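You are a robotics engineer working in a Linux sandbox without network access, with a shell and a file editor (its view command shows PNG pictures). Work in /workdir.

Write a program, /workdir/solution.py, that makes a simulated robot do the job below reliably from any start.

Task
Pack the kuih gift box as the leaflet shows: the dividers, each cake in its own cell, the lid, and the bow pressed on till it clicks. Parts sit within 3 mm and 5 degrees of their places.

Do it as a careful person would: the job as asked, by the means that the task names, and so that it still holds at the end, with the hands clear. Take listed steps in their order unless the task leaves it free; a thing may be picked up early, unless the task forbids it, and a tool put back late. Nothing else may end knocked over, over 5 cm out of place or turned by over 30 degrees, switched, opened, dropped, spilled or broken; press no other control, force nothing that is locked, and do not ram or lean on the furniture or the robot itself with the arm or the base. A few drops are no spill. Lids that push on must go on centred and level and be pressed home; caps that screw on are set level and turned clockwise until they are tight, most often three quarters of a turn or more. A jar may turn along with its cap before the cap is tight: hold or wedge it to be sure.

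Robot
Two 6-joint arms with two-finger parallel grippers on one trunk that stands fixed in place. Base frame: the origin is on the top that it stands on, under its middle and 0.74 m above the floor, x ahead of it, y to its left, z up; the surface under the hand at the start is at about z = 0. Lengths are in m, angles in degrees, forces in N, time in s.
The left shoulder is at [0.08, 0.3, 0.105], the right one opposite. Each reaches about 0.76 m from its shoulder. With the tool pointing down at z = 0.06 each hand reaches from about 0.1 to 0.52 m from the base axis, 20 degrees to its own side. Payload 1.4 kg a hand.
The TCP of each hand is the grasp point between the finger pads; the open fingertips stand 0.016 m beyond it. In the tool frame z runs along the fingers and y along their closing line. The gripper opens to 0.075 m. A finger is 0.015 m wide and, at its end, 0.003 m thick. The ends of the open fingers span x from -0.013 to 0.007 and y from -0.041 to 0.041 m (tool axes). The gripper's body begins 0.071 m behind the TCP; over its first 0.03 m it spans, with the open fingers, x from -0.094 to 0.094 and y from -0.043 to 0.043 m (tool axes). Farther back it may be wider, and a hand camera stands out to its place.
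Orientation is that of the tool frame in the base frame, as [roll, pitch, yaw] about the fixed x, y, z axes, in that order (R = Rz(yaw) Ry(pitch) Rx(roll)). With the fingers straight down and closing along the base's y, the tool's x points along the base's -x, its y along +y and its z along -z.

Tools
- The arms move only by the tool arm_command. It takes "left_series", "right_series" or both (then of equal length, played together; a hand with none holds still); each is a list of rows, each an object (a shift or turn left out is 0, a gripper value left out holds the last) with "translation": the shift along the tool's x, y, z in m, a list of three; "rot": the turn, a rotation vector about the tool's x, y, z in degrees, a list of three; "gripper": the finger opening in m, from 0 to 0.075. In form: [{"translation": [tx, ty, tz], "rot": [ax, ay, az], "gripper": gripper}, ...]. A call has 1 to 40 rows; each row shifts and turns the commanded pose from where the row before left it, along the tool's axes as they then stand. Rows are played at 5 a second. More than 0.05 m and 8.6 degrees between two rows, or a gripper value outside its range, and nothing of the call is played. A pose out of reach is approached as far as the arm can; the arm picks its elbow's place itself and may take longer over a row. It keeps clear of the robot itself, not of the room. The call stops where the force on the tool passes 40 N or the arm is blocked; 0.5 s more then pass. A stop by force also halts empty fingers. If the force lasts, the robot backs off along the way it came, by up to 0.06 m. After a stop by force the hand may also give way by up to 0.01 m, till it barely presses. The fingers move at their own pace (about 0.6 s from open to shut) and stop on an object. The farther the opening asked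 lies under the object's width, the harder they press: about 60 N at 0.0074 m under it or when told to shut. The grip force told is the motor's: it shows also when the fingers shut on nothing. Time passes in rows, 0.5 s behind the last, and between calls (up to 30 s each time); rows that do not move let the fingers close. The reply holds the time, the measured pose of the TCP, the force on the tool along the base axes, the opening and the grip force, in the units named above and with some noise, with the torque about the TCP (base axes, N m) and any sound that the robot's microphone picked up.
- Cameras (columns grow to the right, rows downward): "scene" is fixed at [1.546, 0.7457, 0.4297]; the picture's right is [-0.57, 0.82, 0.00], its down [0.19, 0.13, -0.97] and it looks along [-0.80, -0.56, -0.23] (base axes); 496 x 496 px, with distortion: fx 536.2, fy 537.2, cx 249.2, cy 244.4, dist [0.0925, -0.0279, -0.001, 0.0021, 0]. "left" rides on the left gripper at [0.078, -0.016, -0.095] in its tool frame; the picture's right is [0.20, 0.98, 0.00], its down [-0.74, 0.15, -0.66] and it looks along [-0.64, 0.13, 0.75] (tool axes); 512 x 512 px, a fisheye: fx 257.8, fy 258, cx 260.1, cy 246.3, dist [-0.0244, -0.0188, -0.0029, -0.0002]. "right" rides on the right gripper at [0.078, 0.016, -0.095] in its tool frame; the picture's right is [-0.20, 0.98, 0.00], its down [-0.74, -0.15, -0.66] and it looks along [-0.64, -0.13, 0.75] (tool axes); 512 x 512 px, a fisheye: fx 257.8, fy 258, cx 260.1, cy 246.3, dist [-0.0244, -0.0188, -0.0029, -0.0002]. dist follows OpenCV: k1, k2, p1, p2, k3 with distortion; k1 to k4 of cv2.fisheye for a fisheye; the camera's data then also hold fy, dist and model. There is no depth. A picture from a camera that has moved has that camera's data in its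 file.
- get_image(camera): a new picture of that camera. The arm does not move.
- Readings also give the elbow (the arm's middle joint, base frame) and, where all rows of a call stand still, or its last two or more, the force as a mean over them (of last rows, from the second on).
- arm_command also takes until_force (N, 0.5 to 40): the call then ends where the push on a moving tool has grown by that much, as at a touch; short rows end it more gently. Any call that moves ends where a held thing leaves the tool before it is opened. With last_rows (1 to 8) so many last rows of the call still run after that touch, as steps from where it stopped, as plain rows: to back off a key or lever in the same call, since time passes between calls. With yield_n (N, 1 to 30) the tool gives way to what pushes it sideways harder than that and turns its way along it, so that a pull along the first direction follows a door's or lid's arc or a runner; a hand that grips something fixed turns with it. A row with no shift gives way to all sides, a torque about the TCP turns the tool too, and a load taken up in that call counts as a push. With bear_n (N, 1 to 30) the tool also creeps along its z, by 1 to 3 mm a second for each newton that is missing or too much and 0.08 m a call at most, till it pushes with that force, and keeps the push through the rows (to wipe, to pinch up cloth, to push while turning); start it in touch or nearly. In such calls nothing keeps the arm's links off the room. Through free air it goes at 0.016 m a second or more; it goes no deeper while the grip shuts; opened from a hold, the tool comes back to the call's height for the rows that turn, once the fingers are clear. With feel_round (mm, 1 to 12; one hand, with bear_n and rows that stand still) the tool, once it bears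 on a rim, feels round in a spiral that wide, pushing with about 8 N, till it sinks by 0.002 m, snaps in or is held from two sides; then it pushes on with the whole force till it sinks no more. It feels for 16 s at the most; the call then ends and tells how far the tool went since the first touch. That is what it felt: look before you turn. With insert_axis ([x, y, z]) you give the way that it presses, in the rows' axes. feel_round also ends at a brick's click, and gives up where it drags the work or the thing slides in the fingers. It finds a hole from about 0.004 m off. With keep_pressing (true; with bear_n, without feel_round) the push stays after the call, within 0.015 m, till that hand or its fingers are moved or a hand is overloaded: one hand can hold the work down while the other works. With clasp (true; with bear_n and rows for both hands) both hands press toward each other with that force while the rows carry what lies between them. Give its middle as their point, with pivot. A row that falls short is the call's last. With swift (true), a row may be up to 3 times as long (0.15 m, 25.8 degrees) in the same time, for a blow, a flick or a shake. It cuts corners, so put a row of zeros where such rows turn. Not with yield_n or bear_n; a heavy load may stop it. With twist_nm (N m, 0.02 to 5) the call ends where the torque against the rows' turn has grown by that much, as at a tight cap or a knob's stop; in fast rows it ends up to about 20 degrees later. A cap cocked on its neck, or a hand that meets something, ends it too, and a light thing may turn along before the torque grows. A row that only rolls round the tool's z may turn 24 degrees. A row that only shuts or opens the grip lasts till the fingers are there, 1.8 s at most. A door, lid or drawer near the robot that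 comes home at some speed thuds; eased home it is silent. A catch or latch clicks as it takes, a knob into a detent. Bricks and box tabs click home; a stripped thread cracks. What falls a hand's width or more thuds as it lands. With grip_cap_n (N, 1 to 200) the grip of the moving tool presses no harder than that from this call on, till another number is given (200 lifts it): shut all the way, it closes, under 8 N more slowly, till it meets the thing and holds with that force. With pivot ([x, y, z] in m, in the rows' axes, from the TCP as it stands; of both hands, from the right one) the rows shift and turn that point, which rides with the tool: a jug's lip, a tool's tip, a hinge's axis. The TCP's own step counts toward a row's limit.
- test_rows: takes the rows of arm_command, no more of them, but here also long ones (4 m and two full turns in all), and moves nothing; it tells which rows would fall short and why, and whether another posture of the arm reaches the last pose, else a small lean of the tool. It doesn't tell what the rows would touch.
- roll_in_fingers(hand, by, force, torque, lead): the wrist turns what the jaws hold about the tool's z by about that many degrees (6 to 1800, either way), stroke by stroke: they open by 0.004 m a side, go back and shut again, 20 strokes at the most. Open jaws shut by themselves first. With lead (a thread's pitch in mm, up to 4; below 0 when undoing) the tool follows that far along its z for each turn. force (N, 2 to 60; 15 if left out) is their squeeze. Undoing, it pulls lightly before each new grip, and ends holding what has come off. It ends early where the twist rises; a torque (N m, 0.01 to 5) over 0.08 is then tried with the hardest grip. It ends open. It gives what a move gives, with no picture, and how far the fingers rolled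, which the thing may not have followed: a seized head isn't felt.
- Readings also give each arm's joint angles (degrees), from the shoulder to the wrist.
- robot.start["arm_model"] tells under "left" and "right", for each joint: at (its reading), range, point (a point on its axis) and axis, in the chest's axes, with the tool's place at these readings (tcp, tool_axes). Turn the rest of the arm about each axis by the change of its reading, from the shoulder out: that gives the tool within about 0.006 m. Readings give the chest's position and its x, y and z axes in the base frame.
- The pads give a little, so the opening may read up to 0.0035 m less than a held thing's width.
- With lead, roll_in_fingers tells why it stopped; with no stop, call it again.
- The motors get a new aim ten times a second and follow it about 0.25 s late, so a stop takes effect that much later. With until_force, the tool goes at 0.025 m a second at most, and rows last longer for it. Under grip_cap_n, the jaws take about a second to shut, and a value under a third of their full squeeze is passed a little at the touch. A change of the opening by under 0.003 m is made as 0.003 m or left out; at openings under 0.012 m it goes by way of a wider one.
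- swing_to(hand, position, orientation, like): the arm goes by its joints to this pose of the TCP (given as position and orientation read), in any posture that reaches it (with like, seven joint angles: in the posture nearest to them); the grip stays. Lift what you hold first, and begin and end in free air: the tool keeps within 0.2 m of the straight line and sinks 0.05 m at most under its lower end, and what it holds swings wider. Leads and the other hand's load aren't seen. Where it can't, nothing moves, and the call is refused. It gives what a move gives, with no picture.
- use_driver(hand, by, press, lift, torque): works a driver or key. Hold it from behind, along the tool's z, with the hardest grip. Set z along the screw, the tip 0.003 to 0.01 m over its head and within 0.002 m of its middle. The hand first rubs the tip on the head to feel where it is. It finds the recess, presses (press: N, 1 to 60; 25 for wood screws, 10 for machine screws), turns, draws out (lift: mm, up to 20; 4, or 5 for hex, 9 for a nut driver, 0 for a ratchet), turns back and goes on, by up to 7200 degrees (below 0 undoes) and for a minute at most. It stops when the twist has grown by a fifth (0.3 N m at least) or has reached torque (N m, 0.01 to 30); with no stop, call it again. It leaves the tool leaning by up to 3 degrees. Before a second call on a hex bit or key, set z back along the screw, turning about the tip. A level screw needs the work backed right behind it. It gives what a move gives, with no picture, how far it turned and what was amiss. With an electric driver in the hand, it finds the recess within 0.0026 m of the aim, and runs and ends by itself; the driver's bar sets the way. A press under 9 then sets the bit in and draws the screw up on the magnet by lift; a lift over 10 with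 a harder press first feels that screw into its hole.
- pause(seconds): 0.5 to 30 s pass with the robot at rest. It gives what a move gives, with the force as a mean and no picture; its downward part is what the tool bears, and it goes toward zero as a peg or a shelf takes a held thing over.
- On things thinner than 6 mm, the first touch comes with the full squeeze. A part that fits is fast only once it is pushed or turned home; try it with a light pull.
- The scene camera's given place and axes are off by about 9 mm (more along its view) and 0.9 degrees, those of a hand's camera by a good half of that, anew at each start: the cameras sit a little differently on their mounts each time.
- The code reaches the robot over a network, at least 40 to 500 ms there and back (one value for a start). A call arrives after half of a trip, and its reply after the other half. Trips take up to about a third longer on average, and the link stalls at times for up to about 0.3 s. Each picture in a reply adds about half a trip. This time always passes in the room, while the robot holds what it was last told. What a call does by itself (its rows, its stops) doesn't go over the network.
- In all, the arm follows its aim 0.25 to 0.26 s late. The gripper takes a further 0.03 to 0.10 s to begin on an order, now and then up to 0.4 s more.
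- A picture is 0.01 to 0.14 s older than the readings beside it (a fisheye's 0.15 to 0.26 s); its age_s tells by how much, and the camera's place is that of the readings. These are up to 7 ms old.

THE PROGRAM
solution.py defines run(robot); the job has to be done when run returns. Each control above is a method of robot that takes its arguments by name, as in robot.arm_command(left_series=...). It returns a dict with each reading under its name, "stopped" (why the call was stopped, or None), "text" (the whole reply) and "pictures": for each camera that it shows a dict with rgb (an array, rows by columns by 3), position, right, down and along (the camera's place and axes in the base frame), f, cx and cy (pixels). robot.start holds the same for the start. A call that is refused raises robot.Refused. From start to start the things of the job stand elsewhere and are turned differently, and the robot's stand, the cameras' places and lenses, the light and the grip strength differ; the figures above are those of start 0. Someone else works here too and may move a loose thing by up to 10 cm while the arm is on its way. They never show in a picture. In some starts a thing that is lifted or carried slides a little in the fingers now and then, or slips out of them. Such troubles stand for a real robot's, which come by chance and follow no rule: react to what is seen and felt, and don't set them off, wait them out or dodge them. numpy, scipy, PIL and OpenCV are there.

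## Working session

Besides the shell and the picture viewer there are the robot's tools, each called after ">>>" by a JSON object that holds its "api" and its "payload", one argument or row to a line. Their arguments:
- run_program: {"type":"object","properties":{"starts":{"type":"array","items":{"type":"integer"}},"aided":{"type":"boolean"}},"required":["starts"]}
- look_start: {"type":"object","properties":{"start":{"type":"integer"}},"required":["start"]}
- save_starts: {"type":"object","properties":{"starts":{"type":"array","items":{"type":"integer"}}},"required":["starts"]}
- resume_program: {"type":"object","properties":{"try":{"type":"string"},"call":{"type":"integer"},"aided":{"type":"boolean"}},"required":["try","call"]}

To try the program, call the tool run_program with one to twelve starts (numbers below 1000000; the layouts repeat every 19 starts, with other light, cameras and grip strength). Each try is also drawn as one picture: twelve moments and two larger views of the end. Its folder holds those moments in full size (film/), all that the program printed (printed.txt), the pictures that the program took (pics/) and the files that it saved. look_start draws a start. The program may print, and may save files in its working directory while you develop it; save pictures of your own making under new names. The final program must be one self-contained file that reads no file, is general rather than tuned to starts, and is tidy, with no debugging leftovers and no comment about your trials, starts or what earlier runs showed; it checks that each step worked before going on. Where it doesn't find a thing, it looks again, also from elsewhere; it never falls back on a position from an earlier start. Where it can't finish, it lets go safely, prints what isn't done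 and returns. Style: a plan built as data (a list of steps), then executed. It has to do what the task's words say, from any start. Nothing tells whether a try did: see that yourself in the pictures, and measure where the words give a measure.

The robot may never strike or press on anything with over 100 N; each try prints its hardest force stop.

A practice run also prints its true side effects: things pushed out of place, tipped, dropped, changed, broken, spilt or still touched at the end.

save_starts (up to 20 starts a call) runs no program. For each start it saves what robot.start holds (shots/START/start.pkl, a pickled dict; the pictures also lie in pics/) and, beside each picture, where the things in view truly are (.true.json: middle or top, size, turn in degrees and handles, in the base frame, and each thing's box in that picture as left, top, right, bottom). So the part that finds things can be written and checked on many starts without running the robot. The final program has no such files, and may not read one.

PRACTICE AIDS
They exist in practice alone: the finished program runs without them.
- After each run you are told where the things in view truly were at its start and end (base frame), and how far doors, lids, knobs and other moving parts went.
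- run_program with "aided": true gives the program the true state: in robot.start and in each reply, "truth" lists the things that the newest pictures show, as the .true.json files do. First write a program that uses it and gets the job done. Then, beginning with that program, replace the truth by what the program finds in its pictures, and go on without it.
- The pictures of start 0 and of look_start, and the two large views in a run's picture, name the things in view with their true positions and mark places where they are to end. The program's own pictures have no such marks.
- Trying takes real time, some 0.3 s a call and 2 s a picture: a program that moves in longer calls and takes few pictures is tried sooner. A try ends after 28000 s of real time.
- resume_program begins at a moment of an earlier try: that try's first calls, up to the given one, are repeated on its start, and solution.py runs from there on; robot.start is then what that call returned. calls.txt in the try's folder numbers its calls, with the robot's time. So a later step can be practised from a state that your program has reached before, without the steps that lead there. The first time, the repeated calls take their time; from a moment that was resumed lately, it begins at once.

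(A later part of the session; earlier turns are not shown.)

```bash
cd /workdir/dev && wc -l src/*.py && cat src/a_geometry.py src/b_things.py
```

```text
  195 src/a_geometry.py
  175 src/b_things.py
  278 src/c_seeing.py
  159 src/d_belief.py
   96 src/e_eye.py
  138 src/f_arm.py
  188 src/g_world.py
  153 src/h_moves.py
  229 src/i_ways.py
  291 src/j_work.py
   44 src/k_plan.py
 1946 total
import functools
import itertools
from dataclasses import dataclass

import cv2
import numpy as np
from scipy.sparse.csgraph import dijkstra
from scipy.spatial import ConvexHull
from scipy.spatial.transform import Rotation

DEBUG = False
MM = 0.001
DEG = np.pi / 180


# ---------------------------------------------------------------- rigid motions

def frame(p=(0, 0, 0), R=np.eye(3)):
    """The 4 x 4 pose with origin p and axes R; either may be a stack."""
    p, R = np.asarray(p, float), np.asarray(R, float)
    T = np.zeros(np.broadcast_shapes(p.shape[:-1], R.shape[:-2]) + (4, 4))
    T[..., :3, :3], T[..., :3, 3], T[..., 3, 3] = R, p, 1
    return T


def about(axis, angle):
    """The turn about the x, y or z axis (0, 1, 2), as a pose."""
    angle = np.asarray(angle, float)
    T, i, j = np.zeros(angle.shape + (4, 4)), (axis + 1) % 3, (axis + 2) % 3
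    T[..., axis, axis] = T[..., 3, 3] = 1
    T[..., i, i] = T[..., j, j] = np.cos(angle)
    T[..., j, i], T[..., i, j] = np.sin(angle), -np.sin(angle)
    return T


def shift(x=0., y=0., z=0.):
    return frame(np.stack(np.broadcast_arrays(x, y, z), -1))


def flat(x, y, yaw=0., z=0.):
    return shift(x, y, z) @ about(2, yaw)


def yaw_of(T):
    return np.arctan2(T[..., 1, 0], T[..., 0, 0])


def inv(T):
    R = np.swapaxes(T[..., :3, :3], -1, -2)
    return frame(-(R @ T[..., :3, 3:])[..., 0], R)


def apply(T, points):
    """Points (n x 3) carried by a pose, or by each of a stack of poses."""
    return np.asarray(points) @ np.swapaxes(T[..., :3, :3], -1, -2) + T[..., None, :3, 3]


def twist(x):
    """The pose for six numbers: a shift and a rotation vector."""
    x = np.array(x, float)
    return frame(x[..., :3], Rotation.from_rotvec(x[..., 3:]).as_matrix())


def untwist(T):
    return np.concatenate([T[..., :3, 3], Rotation.from_matrix(T[..., :3, :3]).as_rotvec()], -1)


def apart(a, b):
    """The distance and the angle between two poses."""
    step = untwist(inv(a) @ b)
    return np.array([norm(step[:3]), norm(step[3:])])


def adjoint(T):
    """Carries a small twist from a pose's own axes to its parent's."""
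    R, A = T[:3, :3], np.zeros((6, 6))
    A[:3, :3], A[3:, 3:], A[:3, 3:] = R, R, np.cross(T[:3, 3], R.T).T
    return A


def norm(v):
    return np.linalg.norm(v, axis=-1)


def unit(v):
    return v / (norm(v)[..., None] + 1e-12)


def wrap(angle, period=2 * np.pi):
    return (angle + period / 2) % period - period / 2


def spread(*values):
    """Six standard deviations, given in mm and degrees."""
    return np.array(values) * np.repeat([MM, DEG], 3)


def covariance(sigma):
    """From standard deviations, or from a matrix whose columns are independent ways to be off."""
    return sigma @ sigma.T if sigma.ndim == 2 else np.diag(sigma ** 2)


# ---------------------------------------------------------------- shapes

class Shape:
    """A union of convex solids, each given as (stuff, corners in mm[, whether its outline is used])."""

    def __init__(self, solids):
        self.solids = solids
        self.stuff = np.array([STUFF.index(solid[0]) for solid in solids])
        self.corners = [np.array(solid[1], float) * MM for solid in solids]
        planes, edges, owners = [], [], []
        for k, (solid, V) in enumerate(zip(solids, self.corners)):
            hull = ConvexHull(V)
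            planes.append(np.unique(hull.equations.round(6) + 0., axis=0))
            for i, (triangle, neighbours) in enumerate(zip(hull.simplices, hull.neighbors)):
                for corner, j in enumerate(neighbours):
                    a, b = hull.equations[[i, j], :3]
                    if j > i and a @ b < .9999:
                        edges.append([*V[np.delete(triangle, corner)], a, b])
                        owners.append(k)
        self.planes = np.array([np.resize(p, (max(map(len, planes)), 4)) for p in planes])
        self.edges, self.owners = np.array(edges), np.array(owners)
        self.traced = np.array([len(solid) < 3 or solid[2] for solid in solids])
        every = np.concatenate(self.corners)
        self.low, self.high = every.min(0), every.max(0)
        self.middle, self.radius = (self.low + self.high) / 2, norm(self.high - self.low) / 2

    def hit(self, eye, rays):
        """How far along each ray the shape begins (inf if it is missed), and the stuff met there."""
        far, stuff = np.full(len(rays), np.inf), np.zeros(len(rays), int)
        near = norm(np.cross(self.middle - eye, unit(rays))) < self.radius
        if near.any():
            slope = np.tensordot(rays[near], self.planes[..., :3], (1, 2))
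            t = -(self.planes @ np.r_[eye, 1]) / np.where(slope == 0, 1e-12, slope)
            enter, leave = np.where(slope < 0, t, 0).max(-1), np.where(slope >= 0, t, np.inf).min(-1)
            enter = np.where((enter < leave) & (enter > 0), enter, np.inf)
            far[near], stuff[near] = enter.min(1), self.stuff[enter.argmin(1)]
        return far, stuff

    def gap(self, pose, balls):
        """The least room between the shape and each set of balls (x, y, z, radius), never overstated."""
        local = (balls[..., :3] - pose[:3, 3]) @ pose[:3, :3]
        far = norm(np.maximum(abs(local - self.middle) - (self.high - self.low) / 2, 0))
        near = far < balls[..., 3] + .03
        if near.any():
            sides = (np.tensordot(local[near], self.planes[..., :3], (1, 2)) + self.planes[..., 3]).max(-1).min(-1)
            far[near] = np.where(far[near] > 0, np.maximum(far[near], sides), sides)
        return (far - balls[..., 3]).min(-1)

    def squeezed(self, axis, scale):
        """The shape as it is when it has given way along an axis."""
        squeeze = np.eye(3) + (scale - 1) * np.outer(axis, axis)
        return Shape([(stuff, np.array(corners) @ squeeze, *rest) for stuff, corners, *rest in self.solids])

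    def balls(self):
        """Small balls strung along the shape's edges."""
        points = np.concatenate([np.linspace(a, b, int(norm(b - a) / .015) + 2) for a, b in self.edges[:, :2]])
        points = points[np.unique((points / .008).round(), axis=0, return_index=True)[1]]
        return np.insert(points, 3, MM, 1)


def carry(T, balls):
    centres = apply(T, balls[:, :3])
    return np.concatenate([centres, np.broadcast_to(balls[:, 3:], centres.shape[:-1] + (1,))], -1)


def between(start, end, parts):
    """Poses at these parts of the straight way from one pose to another."""
    parts = np.asarray(parts, float)[:, None]
    turn = twist(parts * untwist(frame(R=end[:3, :3] @ start[:3, :3].T)))[:, :3, :3]
    return frame(start[:3, 3] + parts * (end - start)[:3, 3], turn @ start[:3, :3])


def brick(xs, ys, zs):
    return list(itertools.product(xs, ys, zs))


def lathe(profile, sides=16):
    """Corners of a round solid with this (radius, height) profile."""
    angles = np.arange(sides) * 2 * np.pi / sides
    grow = 2 / (1 + np.cos(np.pi / sides))
    return [(grow * r * np.cos(a), grow * r * np.sin(a), z) for r, z in profile for a in angles]


def slab(half, corner, zs):
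    """Corners of a square layer with cut corners."""
    return [(sx * x, sy * y, z) for sx, sy, z in brick((1, -1), (1, -1), zs)
            for x, y in ((half, half - corner), (half - corner, half))]


def fourfold(solids):
    return [(stuff, apply(about(2, k * np.pi / 2), corners), *rest)
            for k in range(4) for stuff, corners, *rest in solids]
# Colours as they look where the table has the first of them.
COLOUR = dict(table=(185, 150, 140), far=(170, 168, 152), hand=(55, 52, 50), card=(50, 47, 44), floor=(58, 55, 52),
              rib=(140, 122, 75), wood=(100, 70, 36), lemon=(165, 122, 38), white=(175, 168, 152),
              gold=(175, 130, 45), steel=(130, 122, 115), leaf=(58, 98, 35), pink=(205, 100, 135),
              yellow=(160, 115, 30), blue=(78, 98, 158), green=(74, 135, 48), red=(160, 40, 28),
              rice=(125, 122, 102), shade=(60, 55, 45), ribbon=(32, 100, 55), paper=(205, 203, 190), print=(95, 92, 82))
STUFF = list(COLOUR)

PITCH = 61 * MM            # from cell to cell of the box
FLOOR = 6 * MM             # top of the box's floor
RIM = 38 * MM
LENGTH = 179 * MM          # of a divider
HEIGHT = 22 * MM
LID_SEAT = 26 * MM         # the lid's lower edge when it is on
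LID_TOP = 16 * MM
STUD_FOOT = 17.6 * MM      # where the bow rests, over the lid's lower edge


def box_shape():
    wall = [(x, side * y, z) for side in (1, -1) for z in (3, 37.5) for x, y in ((90, 90), (92.6, 91), (91.8, 91.8))]
    ribs = [('rib', [(x, slot + side * y, z) for x in (85.2, 90)
                     for y, z in ((2.1, 6), (5, 6), (2.1, 24.8), (4.4, 29.8), (5, 29.8))])
            for slot in (-30.5, 30.5) for side in (1, -1)]
    return Shape([('floor', brick((-90, 90), (-90, 90), (0, 6)), False)] + fourfold([('card', wall)] + ribs))


def divider_shape(stuff):
    return Shape([(stuff, [(side * x, y, z) for side in (1, -1) for y in (-1.5, 1.5)
                           for x, z in ((87, 0), (89.5, 2.3), (89.5, 20.5), (88, 22))])])


def rack_shape():
    blocks = [('wood', brick((x - 8, x + 8), (y - 5, y + 5), (6, 13.5)), False) for x in (-65, 65) for y in (-48, -16, 16, 48)]
    return Shape([('wood', brick((-76.4, 76.4), (-62.8, 55.8), (0, 6)))] + blocks)


def cake_shape(*layers):
    return Shape([(stuff, slab(16, 2.1, zs)) for stuff, zs in layers])


def on_leaflet(u, v, out=0):
    """The point u mm from the leaflet's left edge and v mm up from its foot; x points out of its face."""
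    return out - .485 * v, u - 214, .875 * v


STEP_PICTURES = [[(u + 102.5 * (k % 4), v - 88 * (k // 4)) for u, v in ((46, 249), (98, 237), (77, 191), (24, 207))]
                 for k in range(7)]
PICTURES = STEP_PICTURES + [[(90, 87), (158, 72), (133, 12), (66, 32)], [(283, 12), (352, 12), (352, 81), (283, 81)]]


def leaflet_shape():
    board = [on_leaflet(*corner) for corner in brick((0, 428), (0, 303), (-3, 0))]
    return Shape([('paper', board)] + [('print', [on_leaflet(u, v, out) for u, v in picture for out in (0, .3)])
                                       for picture in PICTURES])


# A finger from its tip back: tool z, x of its back edge, and y of its inner and outer faces (mm).
FINGER = [(14, -1, .2, 2.7), (8, -10, .2, 3.8), (0, -17, .2, 5.3), (-9, -25.6, .8, 6.7), (-16, -31.7, 1.2, 8.7),
          (-28, -43, 2, 13.8), (-40, -52, 2.5, 18.7), (-49, -58, 2.5, 22.5), (-72, -75, 2.5, 24)]
FRONT = 7                  # tool x of the fingers' front faces (mm)


@functools.lru_cache(64)
def hand_shape(opening):
    """The gripper at an opening given in mm."""
    fingers = [('hand', [(x, side * (opening / 2 + y), z) for z, back, inner, outer in FINGER[i:i + 2]
                         for x, y in ((FRONT, 0), (FRONT, outer), (back, inner), (back, inner + 1))], i < 7)
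               for side in (1, -1) for i in range(len(FINGER) - 1)]
    return Shape(fingers + [('hand', brick((-90, 8), (-70, 70), (-112, -64)), False),
                            ('hand', brick((-70, -7), (-32, 32), (-220, -112)), False)])


@functools.lru_cache(64)
def hand_balls(opening, camera_y):
    """Balls (x, y, z, radius) that fill the gripper and its camera at an opening given in mm."""
    table, balls = np.array(FINGER, float)[::-1], []
    for z in (13, 8, 2, -5, -13, -23, -36, -52):
        back, outer = (np.interp(z, table[:, 0], table[:, column]) for column in (1, 3))
        for x, r in ((FRONT - outer / 2, outer / 2), ((FRONT + back) / 2, outer / 3), (back + 2, 2)):
            balls += [(x, side * (opening / 2 + r), z, r) for side in (1, -1)]
    balls += [(x, y, -88, 24) for x in (-68, -44, -20) for y in (-35, 0, 35)]
    balls += [(-44, 0, -125, 36), (-44, 0, -166, 42), (-80, 0, -166, 32)]
    balls += [(78, camera_y, -95, 16), (52, camera_y, -112, 11), (26, camera_y / 2, -122, 11), (4, 0, -128, 14)]
    return np.array(balls) * MM


SHAPES = {
    'box': box_shape(),
    'yellow divider': divider_shape('lemon'),
    'white divider': divider_shape('white'),
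    'rack': rack_shape(),
    'leaflet': leaflet_shape(),
    'tray': Shape([('leaf', brick((-102, 102), (-102, 102), (0, 3.3)))] + fourfold(
        [('steel', [(x, side * (x - 2), z) for side in (1, -1) for x, z in ((102, 0), (102, 4), (109, 11), (112, 10))])])),
    'pink cake': cake_shape(('pink', (0, 28))),
    'yellow cake': cake_shape(('yellow', (0, 28))),
    'blue cake': cake_shape(('blue', (0, 10)), ('rice', (10, 16)), ('blue', (16, 28))),
    'green cake': cake_shape(('rice', (0, 16)), ('green', (16, 28))),
    'red cake': Shape([('red', lathe([(15.9, 0), (17.5, 8), (16.7, 15), (13.4, 21), (5, 26)]))]),
    'lid': Shape(fourfold([('gold', [(x, side * x, z) for x in (88.8, 92.9) for side in (1, -1) for z in (16, 16.3)])])
                 + [('gold', lathe([(14.2, 16), (14.2, 17.6)])), ('gold', lathe([(7.8, 17.6), (7.8, 31.3), (6.8, 32.3)]))]),
    'bow': Shape([('ribbon', lathe([(12.3, 0), (12.3, 17.2)])),
                  ('ribbon', lathe([(18, 17.2), (22.7, 22), (22.6, 27), (17, 32), (8, 36.8)]))]),
}

SLOTS = [('yellow divider', -48), ('yellow divider', -16), ('white divider', 16), ('white divider', 48)]
SHAPES['full rack'] = Shape(SHAPES['rack'].solids + [(stuff, np.add(corners, (0, y, 6)))
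                                                     for kind, y in SLOTS for stuff, corners in SHAPES[kind].solids])

# The turn after which a thing looks the same again, where that is not a quarter turn.
PERIODS = {'yellow divider': 180, 'white divider': 180, 'rack': 360, 'leaflet': 360, 'red cake': 15, 'bow': 15}

# In its cell a cake's sides are in the shade, and its top is what shows.
TOPS = {tint + ' cake': Shape([(tint, slab(16, 2.1, (27.5, 28))), ('shade', slab(16, 2.1, (0, 27.5)), False)])
        for tint in ('pink', 'yellow', 'blue', 'green')}

# What an arm has to keep clear of, where that is more than the eye makes out.
BULKS = {
    'lid': Shape([('gold', brick((-97, 97), (-97, 97), (0, 16))), ('gold', lathe([(8, 16), (8, 32)], 8))]),
    'leaflet': Shape([('paper', [on_leaflet(u, v, 2) for u in (-4, 432) for v in (0, 307)] + brick([-195], (-216, 216), [0])),
                      ('far', brick((-400, -245), (-1500, 1500), (0, 1500)))]),
    'red cake': Shape([('red', lathe([(17.5, 0), (17.5, 26)], 8))]),
    'bow': Shape([('ribbon', lathe([(12.3, 0), (22.7, 20), (22.7, 30), (8, 37)], 8))]),
}
BULKS = SHAPES | BULKS
TRUNK = Shape([('hand', np.add(lathe([(50, 0), (50, 120)], 8), (30, 20, 0))),
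               ('hand', np.add(lathe([(50, 120), (60, 900)], 8), (30, 20, 0)))]
              + [('hand', brick((0, 120), (y - 60, y + 60), (0, 90))) for y in (-300, 300)])


def square(half, z, count=4):
    """Points spread along the sides of a square."""
    side = [(half, y, z) for y in np.linspace(-half, half, 2 * count + 1)[1::2]]
    return np.concatenate([apply(about(2, k * np.pi / 2), side) for k in range(4)])


def ring(radius, z, count=12):
    return lathe([(radius, z)], count)


def cake_look(tint):
    return 0, [(tint, True, ring(7, 22, 6)), (tint, False, ring(36, 14))]


def divider_look(tint):
    along = np.linspace(-70, 70, 8)
    return 180, [(tint, True, [(0, 0, 14)]), (tint, True, brick(along, [0], [14])),
                 (tint, False, brick(along, (-25, 25), [14])), (tint, False, brick((-115, 115), [0], [14]))]


# How each kind is first spotted: the turn after which it repeats (0: no turn is tried), and rows of
# (tint, whether these points have it, points in mm). The first row holds for any turn.
LOOKS = {
    'box': (0, [('dark', True, ring(75, 25)), ('dark', False, ring(145, 19, 24))]),
    'tray': (90, [('green', True, ring(40, 4) + ring(90, 4)), ('green', True, square(90, 4, 6)),
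                  ('green', False, square(125, 8, 6))]),
    'full rack': (360, [('yellow', True, ring(30, 10)), ('yellow', True, brick((-50, -25, 0, 25, 50), (-48, -16), [20])),
                        ('pale', True, brick((-70, -35, 0, 35, 70), (16, 48), [22])),
                        ('table', True, brick((-115, 115), (-48, 0, 48), [10]) + brick((-50, 0, 50), (-90, 90), [8]))]),
    'lid': (90, [('yellow', True, ring(3, 24, 4)), ('gilt', True, square(91, 16, 8)), ('gilt', False, square(55, 16))]),
    'leaflet': (360, [('paper', True, [(-5, 0, 25)]), ('table', True, [(25, y, 0) for y in range(-200, 201, 50)]),
                      ('paper', False, [on_leaflet(*np.mean(picture, 0)) for picture in PICTURES]),
                      ('paper', True, [on_leaflet(*np.mean(picture, 0) + (du, 0)) for picture in PICTURES
                                       for du in (-50, 50)])]),
    'bow': (0, [('ribbon', True, ring(10, 25, 6)), ('ribbon', False, ring(42, 20))]),
    'green cake': (0, [('green', True, ring(7, 28, 6)), ('pale', True, brick([17], (-8, 0, 8), (5, 9, 13))),
                       ('bright', True, ring(7, 28, 6))]),
    **{tint + ' cake': cake_look(tint) for tint in ('pink', 'yellow', 'blue', 'red')},
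    'yellow divider': divider_look('yellow'),
    'white divider': divider_look('pale'),
}
# The tint of each stuff, and the share of its pixels that usually shows it.
TINT_OF = dict(card=('dark', .7), lemon=('yellow', .9), white=('pale', .7), gold=('gilt', .55), leaf=('green', .7),
               pink=('pink', .55), yellow=('yellow', .95), blue=('blue', .9), green=('green', .9), rice=('pale', .7),
               red=('red', .85), ribbon=('ribbon', .8), paper=('pale', .95))
```

```bash
cd /workdir/dev && cat src/f_arm.py src/g_world.py
```

```text
# ---------------------------------------------------------------- moving

class Setback(Exception):
    """A move or a check did not go as meant; the things in doubt are looked for and the step is tried afresh."""

    def __init__(self, what, *doubted):
        super().__init__(what)
        self.doubted = doubted


FRICTION = np.array([.14, .35, .13, .2, .22, .17]) * DEG     # how far each joint trails its command
STIFFNESS = 550                                              # of the arm in touch (N a metre)


class Arm(Eye):
    """One arm. Poses are true ones in the base frame, except aim: the commanded pose, as the robot reads it."""

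    def __init__(self, robot, belief, side):
        super().__init__(belief, side, robot.start)
        self.robot, self.aim, self.lead = robot, self.told(robot.start), np.zeros(6)
        self.held, self.reply, self.clicks, self.shunned = None, robot.start, 0, []
        self.camera_y = round(self.camera.local[1, 3] / MM)

    @property
    def q(self):
        return self.flange.q

    @property
    def pose(self):
        return self.tool.pose

    @property
    def force(self):
        return np.array(self.reply.get(self.side + '_mean force', self.reply[self.side + '_ft_force']))

    @property
    def squeeze(self):
        return self.reply[self.side + '_grip_force']

    def joints_for(self, poses):
        return self.flange.joints_for(poses)

    def strain(self, q):
        """How awkward each posture is: 0 at best, infinite where a joint is at its end or the reach runs out."""
        room = np.minimum(q - self.chain.low, self.chain.high - q) / DEG
        room[..., 2] = np.minimum(room[..., 2], (q[..., 2] / DEG - 10) / 2)
        dislike = sum(6 * np.exp(-(norm(q - shunned) / .25) ** 2) for shunned in self.shunned)
        return np.where(room.min(-1) > 1, (4 / (np.maximum(room, 1) + 3)).sum(-1) - .4 + dislike, np.inf)

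    def balls(self, q, opening=None):
        """Balls that fill the hand and the arm's links in each posture."""
        opening = self.opening if opening is None else opening
        hand = carry(self.flange.pose_at(q), hand_balls(round(opening / MM), self.camera_y))
        parts = np.array([0, .4, .7, 1, 1.2, 1.45, 1.7, 2, 2.5])
        links = np.maximum(1 - abs(parts[:, None] - np.arange(4)), 0) @ self.chain.links(q)
        radii = np.broadcast_to(np.array([50, 40, 40, 55, 65, 55, 45, 42, 42])[:, None] * MM, links.shape[:-1] + (1,))
        return np.concatenate([hand, np.concatenate([links, radii], -1)], -2)

    def send(self, poses, grip=None, **options):
        """Commands these poses, one a row; tells why the robot stopped short, if it did."""
        steps = untwist(inv(np.r_[[self.aim], poses[:-1]]) @ poses)
        rows = [dict(translation=step[:3].tolist(), rot=(step[3:] / DEG).tolist()) for step in steps]
        if grip is not None:
            rows[0]['gripper'] = float(np.clip(grip, 0, .075))
        for first in range(0, len(rows), 40):
            self.reply = self.robot.arm_command(**{self.side + '_series': rows[first:first + 40]}, **options)
            self.aim = poses[min(first + 40, len(rows)) - 1]
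            self.moved(self.chain.joints(self.told(self.reply)))
            self.opening = self.reply[self.side + '_width']
            self.clicks += any(sound in str(self.reply.get('heard')) for sound in ('snap', 'click'))
            balked = 'out of reach' in self.reply['text']
            if balked:
                self.shunned.append(self.chain.joints(poses[-1]))
            if self.reply['stopped'] or balked:
                self.aim, self.lead = self.told(self.reply), np.zeros(6)
                return self.reply['stopped'] or 'out of reach'

    def follow(self, path, stride, free=False, **options):
        """Moves through these postures by at most stride a row, leading each joint by its friction."""
        path = np.r_[[self.q], path]
        fine = np.concatenate([np.linspace(a, b, 12)[1:] for a, b in zip(path, path[1:])])
        start, leads = self.chain.joints(self.aim), [self.lead]
        for change in np.diff(fine, axis=0, prepend=path[:1]):
            leads.append(np.clip(leads[-1] + 3 * change, -FRICTION, FRICTION))
        fine = np.r_[[start], fine + leads[1:] + np.linspace(1, 0, len(fine))[:, None] * (start - self.q - self.lead)]
        poses = self.chain.tool(fine)
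        steps = untwist(inv(poses[:-1]) @ poses[1:])
        way = np.r_[0, np.cumsum(np.maximum(norm(steps[:, :3]) / stride,
                                            norm(steps[:, 3:]) / min(stride * 5, 7.5 * DEG)) + 1e-9)]
        marks = np.linspace(0, way[-1], int(way[-1]) + 2)[1:]
        if way[-1] > 2:
            marks = np.r_[marks[0] / 3, marks[:-1], marks[-1] - marks[0] / 3, marks[-1]]
        rows = np.stack([np.interp(marks, way, joint) for joint in fine.T], -1)
        rows = np.r_[rows, rows[-1:].repeat(2 * free, 0)]
        self.lead = leads[-1]
        stopped = self.send(self.chain.tool(rows), **options)
        if free and not stopped:
            self.aim = self.chain.tool(rows[-1] + .3 * (self.q + self.lead - rows[-1]))
        return stopped

    def line(self, *goals, stride=.01, **options):
        """Moves the tool straight to each of these poses in turn."""
        poses = [between(a, b, np.linspace(0, 1, 9)[1:]) for a, b in zip([self.pose, *goals], goals)]
        path = self.joints_for(np.concatenate(poses) @ inv(self.tool.local))
        if (path[:, 2] < 2 * DEG).any() or (path < self.chain.low).any() or (path > self.chain.high).any():
            raise Setback('the way is out of reach')
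        return self.follow(path, stride, **options)

    def miss(self, goal, lever=.04):
        """How far the tool is from a pose; height counts half, a turn as it shows at the end of the lever."""
        return np.hypot(norm((goal - self.pose)[:3, 3] * [1, 1, .5]), lever * apart(goal, self.pose)[1])

    def settle(self, goal, within=.8 * MM, lever=.04):
        """Brings the tool to rest closely at a pose in free air."""
        for _ in range(5):
            if self.miss(goal, lever) < within:
                return
            if self.line(goal, free=True) or (self.pose - goal)[2, 3] > 5 * MM and self.force[2] > 10:
                raise Setback('the hand met something')

    def press(self, force):
        """Leans straight down, harder and harder, till the tool bears this force or something clicks."""
        clicks = self.clicks
        for _ in range(16):
            depth = np.clip((force + 2 - self.force[2]) / STIFFNESS, 3 * MM, 8 * MM)
            if self.send((shift(z=-depth) @ self.aim)[None].repeat(3, 0)) or self.clicks > clicks or self.force[2] > force:
                break
        self.send(between(self.aim, shift(z=-2 * MM) @ self.told(self.reply), [.25, .5, .75, 1]))
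        return self.clicks > clicks

    def grip(self, opening, force=200):
        """Moves the fingers till they rest, pressing with no more than this force; tells their opening."""
        for _ in range(5):
            before = self.opening
            self.send(self.aim[None].repeat(2, 0), grip=opening, grip_cap_n=force)
            if min(abs(self.opening - before), abs(self.opening - opening) / 4) < .4 * MM or self.squeeze > 35:
                break
        return self.opening
# ---------------------------------------------------------------- the table

STOCK = ['box', 'tray', 'rack', 'leaflet', 'lid', 'bow', 'red cake'] + 2 * [
    'yellow divider', 'white divider', 'pink cake', 'yellow cake', 'blue cake', 'green cake']
CELL = 6 * MM
GRID = np.stack(np.meshgrid(np.arange(-.05, 1.05, CELL), np.arange(-.75, .75, CELL), indexing='ij'), -1)
ROUGH = spread(15, 15, .5, .1, .1, 12)          # how well a thing's pose is known when it is first spotted
ASKEW = spread(3, 3, 3, 3, 3, 3)
IN_SLOTS = spread(.4, 1.5, 3, 1, 2, 1)
SNUG = spread(.3, .3, .3, .1, .1, .3)


class World:
    """Both arms, and everything on the table as far as it is known."""

    def __init__(self, robot):
        self.robot, self.belief = robot, Belief()
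        self.arms = [Arm(robot, self.belief, side) for side in ('left', 'right')]
        self.things = [Thing(self.belief, kind) for kind in STOCK]
        self.box, self.tray, self.rack, self.leaflet, self.lid, self.bow = self.things[:6]
        self.probe = Node(self.belief, None, np.eye(4), ROUGH)
        self.bare = np.zeros(GRID.shape[:2], bool)
        self.looks = 0

    def found(self, *but):
        return [thing for thing in self.things if thing.found and thing not in but]

    def other(self, arm):
        return self.arms[arm is self.arms[0]]

    def look(self, arm, *wanted):
        """Takes a picture with this hand, follows the things that are known and seeks those that are not.

        Tells whether the wanted things were all seen in it.
        """
        arm.take(self.robot.get_image(camera=arm.side)['pictures'][arm.side], arm.held is None)
        self.looks += 1
        self.mask_robot(arm)
        if arm.held:
            arm.held.squeeze(arm.opening)
        eye = arm.camera.pose[:3, 3]
        things = [thing for thing in self.things if not self.covered(thing)]
        for thing in sorted(things, key=lambda t: (t is not self.box, -t.shape.radius / norm(t.pose[:3, 3] - eye))):
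            if thing.found:
                self.track(arm, thing, thing in wanted)
        for thing in things:
            if not thing.found:
                self.seek(arm, thing, .64)
            elif (thing.missed or thing in wanted and thing.merit < .8) and thing.parent is None:
                self.seek(arm, thing, max(.72, thing.merit + .06))
        self.chart(arm)
        return all(thing.seen == self.looks for thing in wanted)

    def mask_robot(self, arm):
        view, seen_from, other = arm.view, inv(arm.camera.pose), self.other(arm)
        view.cover(TRUNK, seen_from)
        for *centre, radius in carry(seen_from, other.balls(other.q)):
            size = np.arcsin(min((radius + .012) / norm(centre), 1)) * view.focus[0] * 1.15
            cv2.circle(view.clear, view.project(np.array(centre)).round().astype(int).tolist(), int(size), 0, -1)

    def judge(self, arm, node, shape, others, slack):
        """Matches a shape near a node's pose, and rates the match by its edges and its tints."""
        match = arm.match(node, shape, others, slack)
        pose = inv(arm.camera.pose) @ node.pose @ twist(match.offset)
        match.area, match.agrees = arm.view.agreement(shape, pose, arm.scene(others))
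        match.merit = min((match.share + min(match.agrees, .9)) / 2, match.share + .17) * (match.length > 60)
        return match

    def blur(self, thing):
        return BLUR * (8 if thing in (self.tray, self.rack, self.leaflet) else 1)

    def covered(self, thing):
        return self.lid.parent is self.box and self.box in (thing, thing.parent) and thing not in (self.lid, self.bow)

    def holder(self, thing):
        return next((arm for arm in self.arms if arm.held is thing), None)

    def slack(self, thing):
        """How far a thing may have moved unnoticed, by where it is."""
        if self.holder(thing):
            return thing.play()
        return dict(divider=IN_SLOTS, lid=ASKEW, bow=ASKEW).get(thing.family, NUDGE) if thing.parent is self.box else NUDGE

    def track(self, arm, thing, wanted):
        """Refines a thing's pose if the picture shows it, and marks it as missed if it should but does not."""
        slack = self.slack(thing)
        match = self.judge(arm, thing, thing.shape, self.found(thing), slack / 3)
        believed = best = thing.local
        for sunk in (0, .009, .018) if self.holder(thing) else (0,):
            if wanted and match.merit < (.65 if sunk else .8):
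                thing.local = believed @ shift(z=-sunk)
                wide = self.judge(arm, thing, thing.shape, self.found(thing), 2.5 * slack)
                if wide.merit > max(match.merit + .1, .72) and wide.length > .6 * match.length:
                    match, best = wide, thing.local
                    self.belief.loosen(thing, 2.5 * slack)
        thing.local = best
        thing.merit = match.merit
        if match.merit > .62 or match.share > .45 + 30 / (match.length + 1):
            arm.accept(thing, match, self.blur(thing), slack)
            thing.missed, thing.seen = False, self.looks
        elif match.area > 400 and match.length > 90 and match.merit < .45 or match.area > 150 and match.agrees < .25:
            thing.missed = thing is not self.leaflet

    def unexplained(self, arm, thing, others):
        """The pixels that show neither the robot nor a known thing that could be taken for this one."""
        view, clear = arm.view, arm.view.clear
        view.clear = clear.copy()
        for known in others:
            if not known.missed and known not in (self.box, self.lid) and (known is not self.tray or 'cake' not in thing.kind):
                view.cover(known.shape, inv(arm.camera.pose) @ known.pose, 2)
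        free, view.clear = view.clear, clear
        return free

    def places(self, step):
        places = GRID[::step, ::step].reshape(-1, 2)
        if self.leaflet.found:
            places = places[(places - self.leaflet.pose[:2, 3]) @ self.leaflet.pose[:2, 0] > -.25]
        return places

    def seek(self, arm, thing, least):
        """Looks for a thing anywhere in the picture, and takes the best match with more than the least merit."""
        kind = 'full rack' if thing is self.rack else thing.kind
        if 'divider' in kind and not self.rack.found or 'cake' in kind and not self.tray.found:
            return
        others = [other for other in self.found(thing) if other.parent is not thing]
        shape, look, best = SHAPES[kind], LOOKS[kind], None
        places = self.places(3 if thing is self.leaflet else 2 if thing in (self.box, self.tray) else 1)
        for pose, score in arm.view.spot(look, arm.camera.pose, self.unexplained(arm, thing, others), places, 4):
            if norm(pose[:3, 3] - arm.camera.pose[:3, 3]) > .8 or thing is self.leaflet and score < .68:
                continue
            for turn in [0] if look[0] or kind in ('bow', 'red cake') else [0, 30, 60]:
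                guess = pose @ flat(0, 0, turn * DEG, self.level(kind, pose))
                self.probe.put(None, guess, ROUGH)
                match = self.judge(arm, self.probe, shape, others, SNUG)
                fit = guess @ twist(match.offset)
                if DEBUG and kind in DEBUG:
                    print('   seek', kind, fit[:2, 3].round(2), 'sc %.2f sh %.2f len %d area %d agr %.2f' % (score, match.share, match.length, match.area, match.agrees))
                if match.merit > least and not any(twin.kind == kind and norm((twin.pose - fit)[:3, 3]) < .015 for twin in others):
                    least, best = match.merit, (guess, match)
            if least > .88:
                break
        if best:
            known, yaw = thing.found, yaw_of(thing.pose)
            thing.put(None, best[0], ROUGH)
            arm.accept(thing, best[1], self.blur(thing))
            if known:
                thing.relabel(np.round((yaw - yaw_of(thing.pose)) / thing.period) * thing.period)
            thing.found, thing.missed, thing.seen, thing.merit = True, False, self.looks, least
            if thing is self.rack and not known:
                self.fill_rack()

    def fill_rack(self):
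        for kind, y in SLOTS:
            divider = next(thing for thing in self.things if thing.kind == kind and not thing.found)
            divider.put(self.rack, self.rack.pose @ shift(0, y * MM, 6 * MM), spread(2, .5, .3, .5, .1, .3))
            divider.found = True

    def level(self, kind, pose):
        """The height of what a thing of this kind stands on at this place."""
        for holder, height in ((self.tray, 4 * MM), (self.box, FLOOR)):
            if holder.found and holder.kind != kind and (abs((inv(holder.pose) @ pose)[:2, 3]) < holder.shape.high[0]).all():
                return height
        return 0.

    def chart(self, arm):
        """Notes the spots of the table that this picture shows to be bare."""
        if any(thing.seen == self.looks for thing in self.things):
            points = apply(inv(arm.camera.pose), np.insert(GRID, 2, 0, -1))
            bare = cv2.erode(arm.view.tints['table'] * arm.view.clear, np.ones((5, 5)))
            self.bare |= (arm.view.sample(bare, arm.view.project(points)) > .8) & (norm(points) < .7)

    @staticmethod
    def cells(points):
        """Where points lie on the grid, as pixels."""
        return ((points[..., :2] - GRID[0, 0]) / CELL)[..., ::-1]

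    def floor_plan(self, *but):
        """For each spot of the grid, how far it is from the table's edge and from the things on it."""
        table, taken = self.bare.astype(np.uint8), np.zeros(self.bare.shape, np.uint8)
        for thing in self.found():
            for corners in thing.bulk.corners:
                hull = cv2.convexHull(self.cells(apply(thing.pose, corners)).round().astype(np.int32))
                cv2.fillConvexPoly(table, hull, int(thing is not self.leaflet))
                if thing not in but and thing.parent not in but:
                    cv2.fillConvexPoly(taken, hull, 1)
        table = cv2.morphologyEx(table, cv2.MORPH_CLOSE, np.ones((15, 15)))
        taken[TRUNK.gap(np.eye(4), np.insert(GRID, [2, 2], .02, -1)[..., None, :]) < 0] = 1
        return cv2.distanceTransform(table * (1 - taken), cv2.DIST_L2, 5) * CELL - CELL
```

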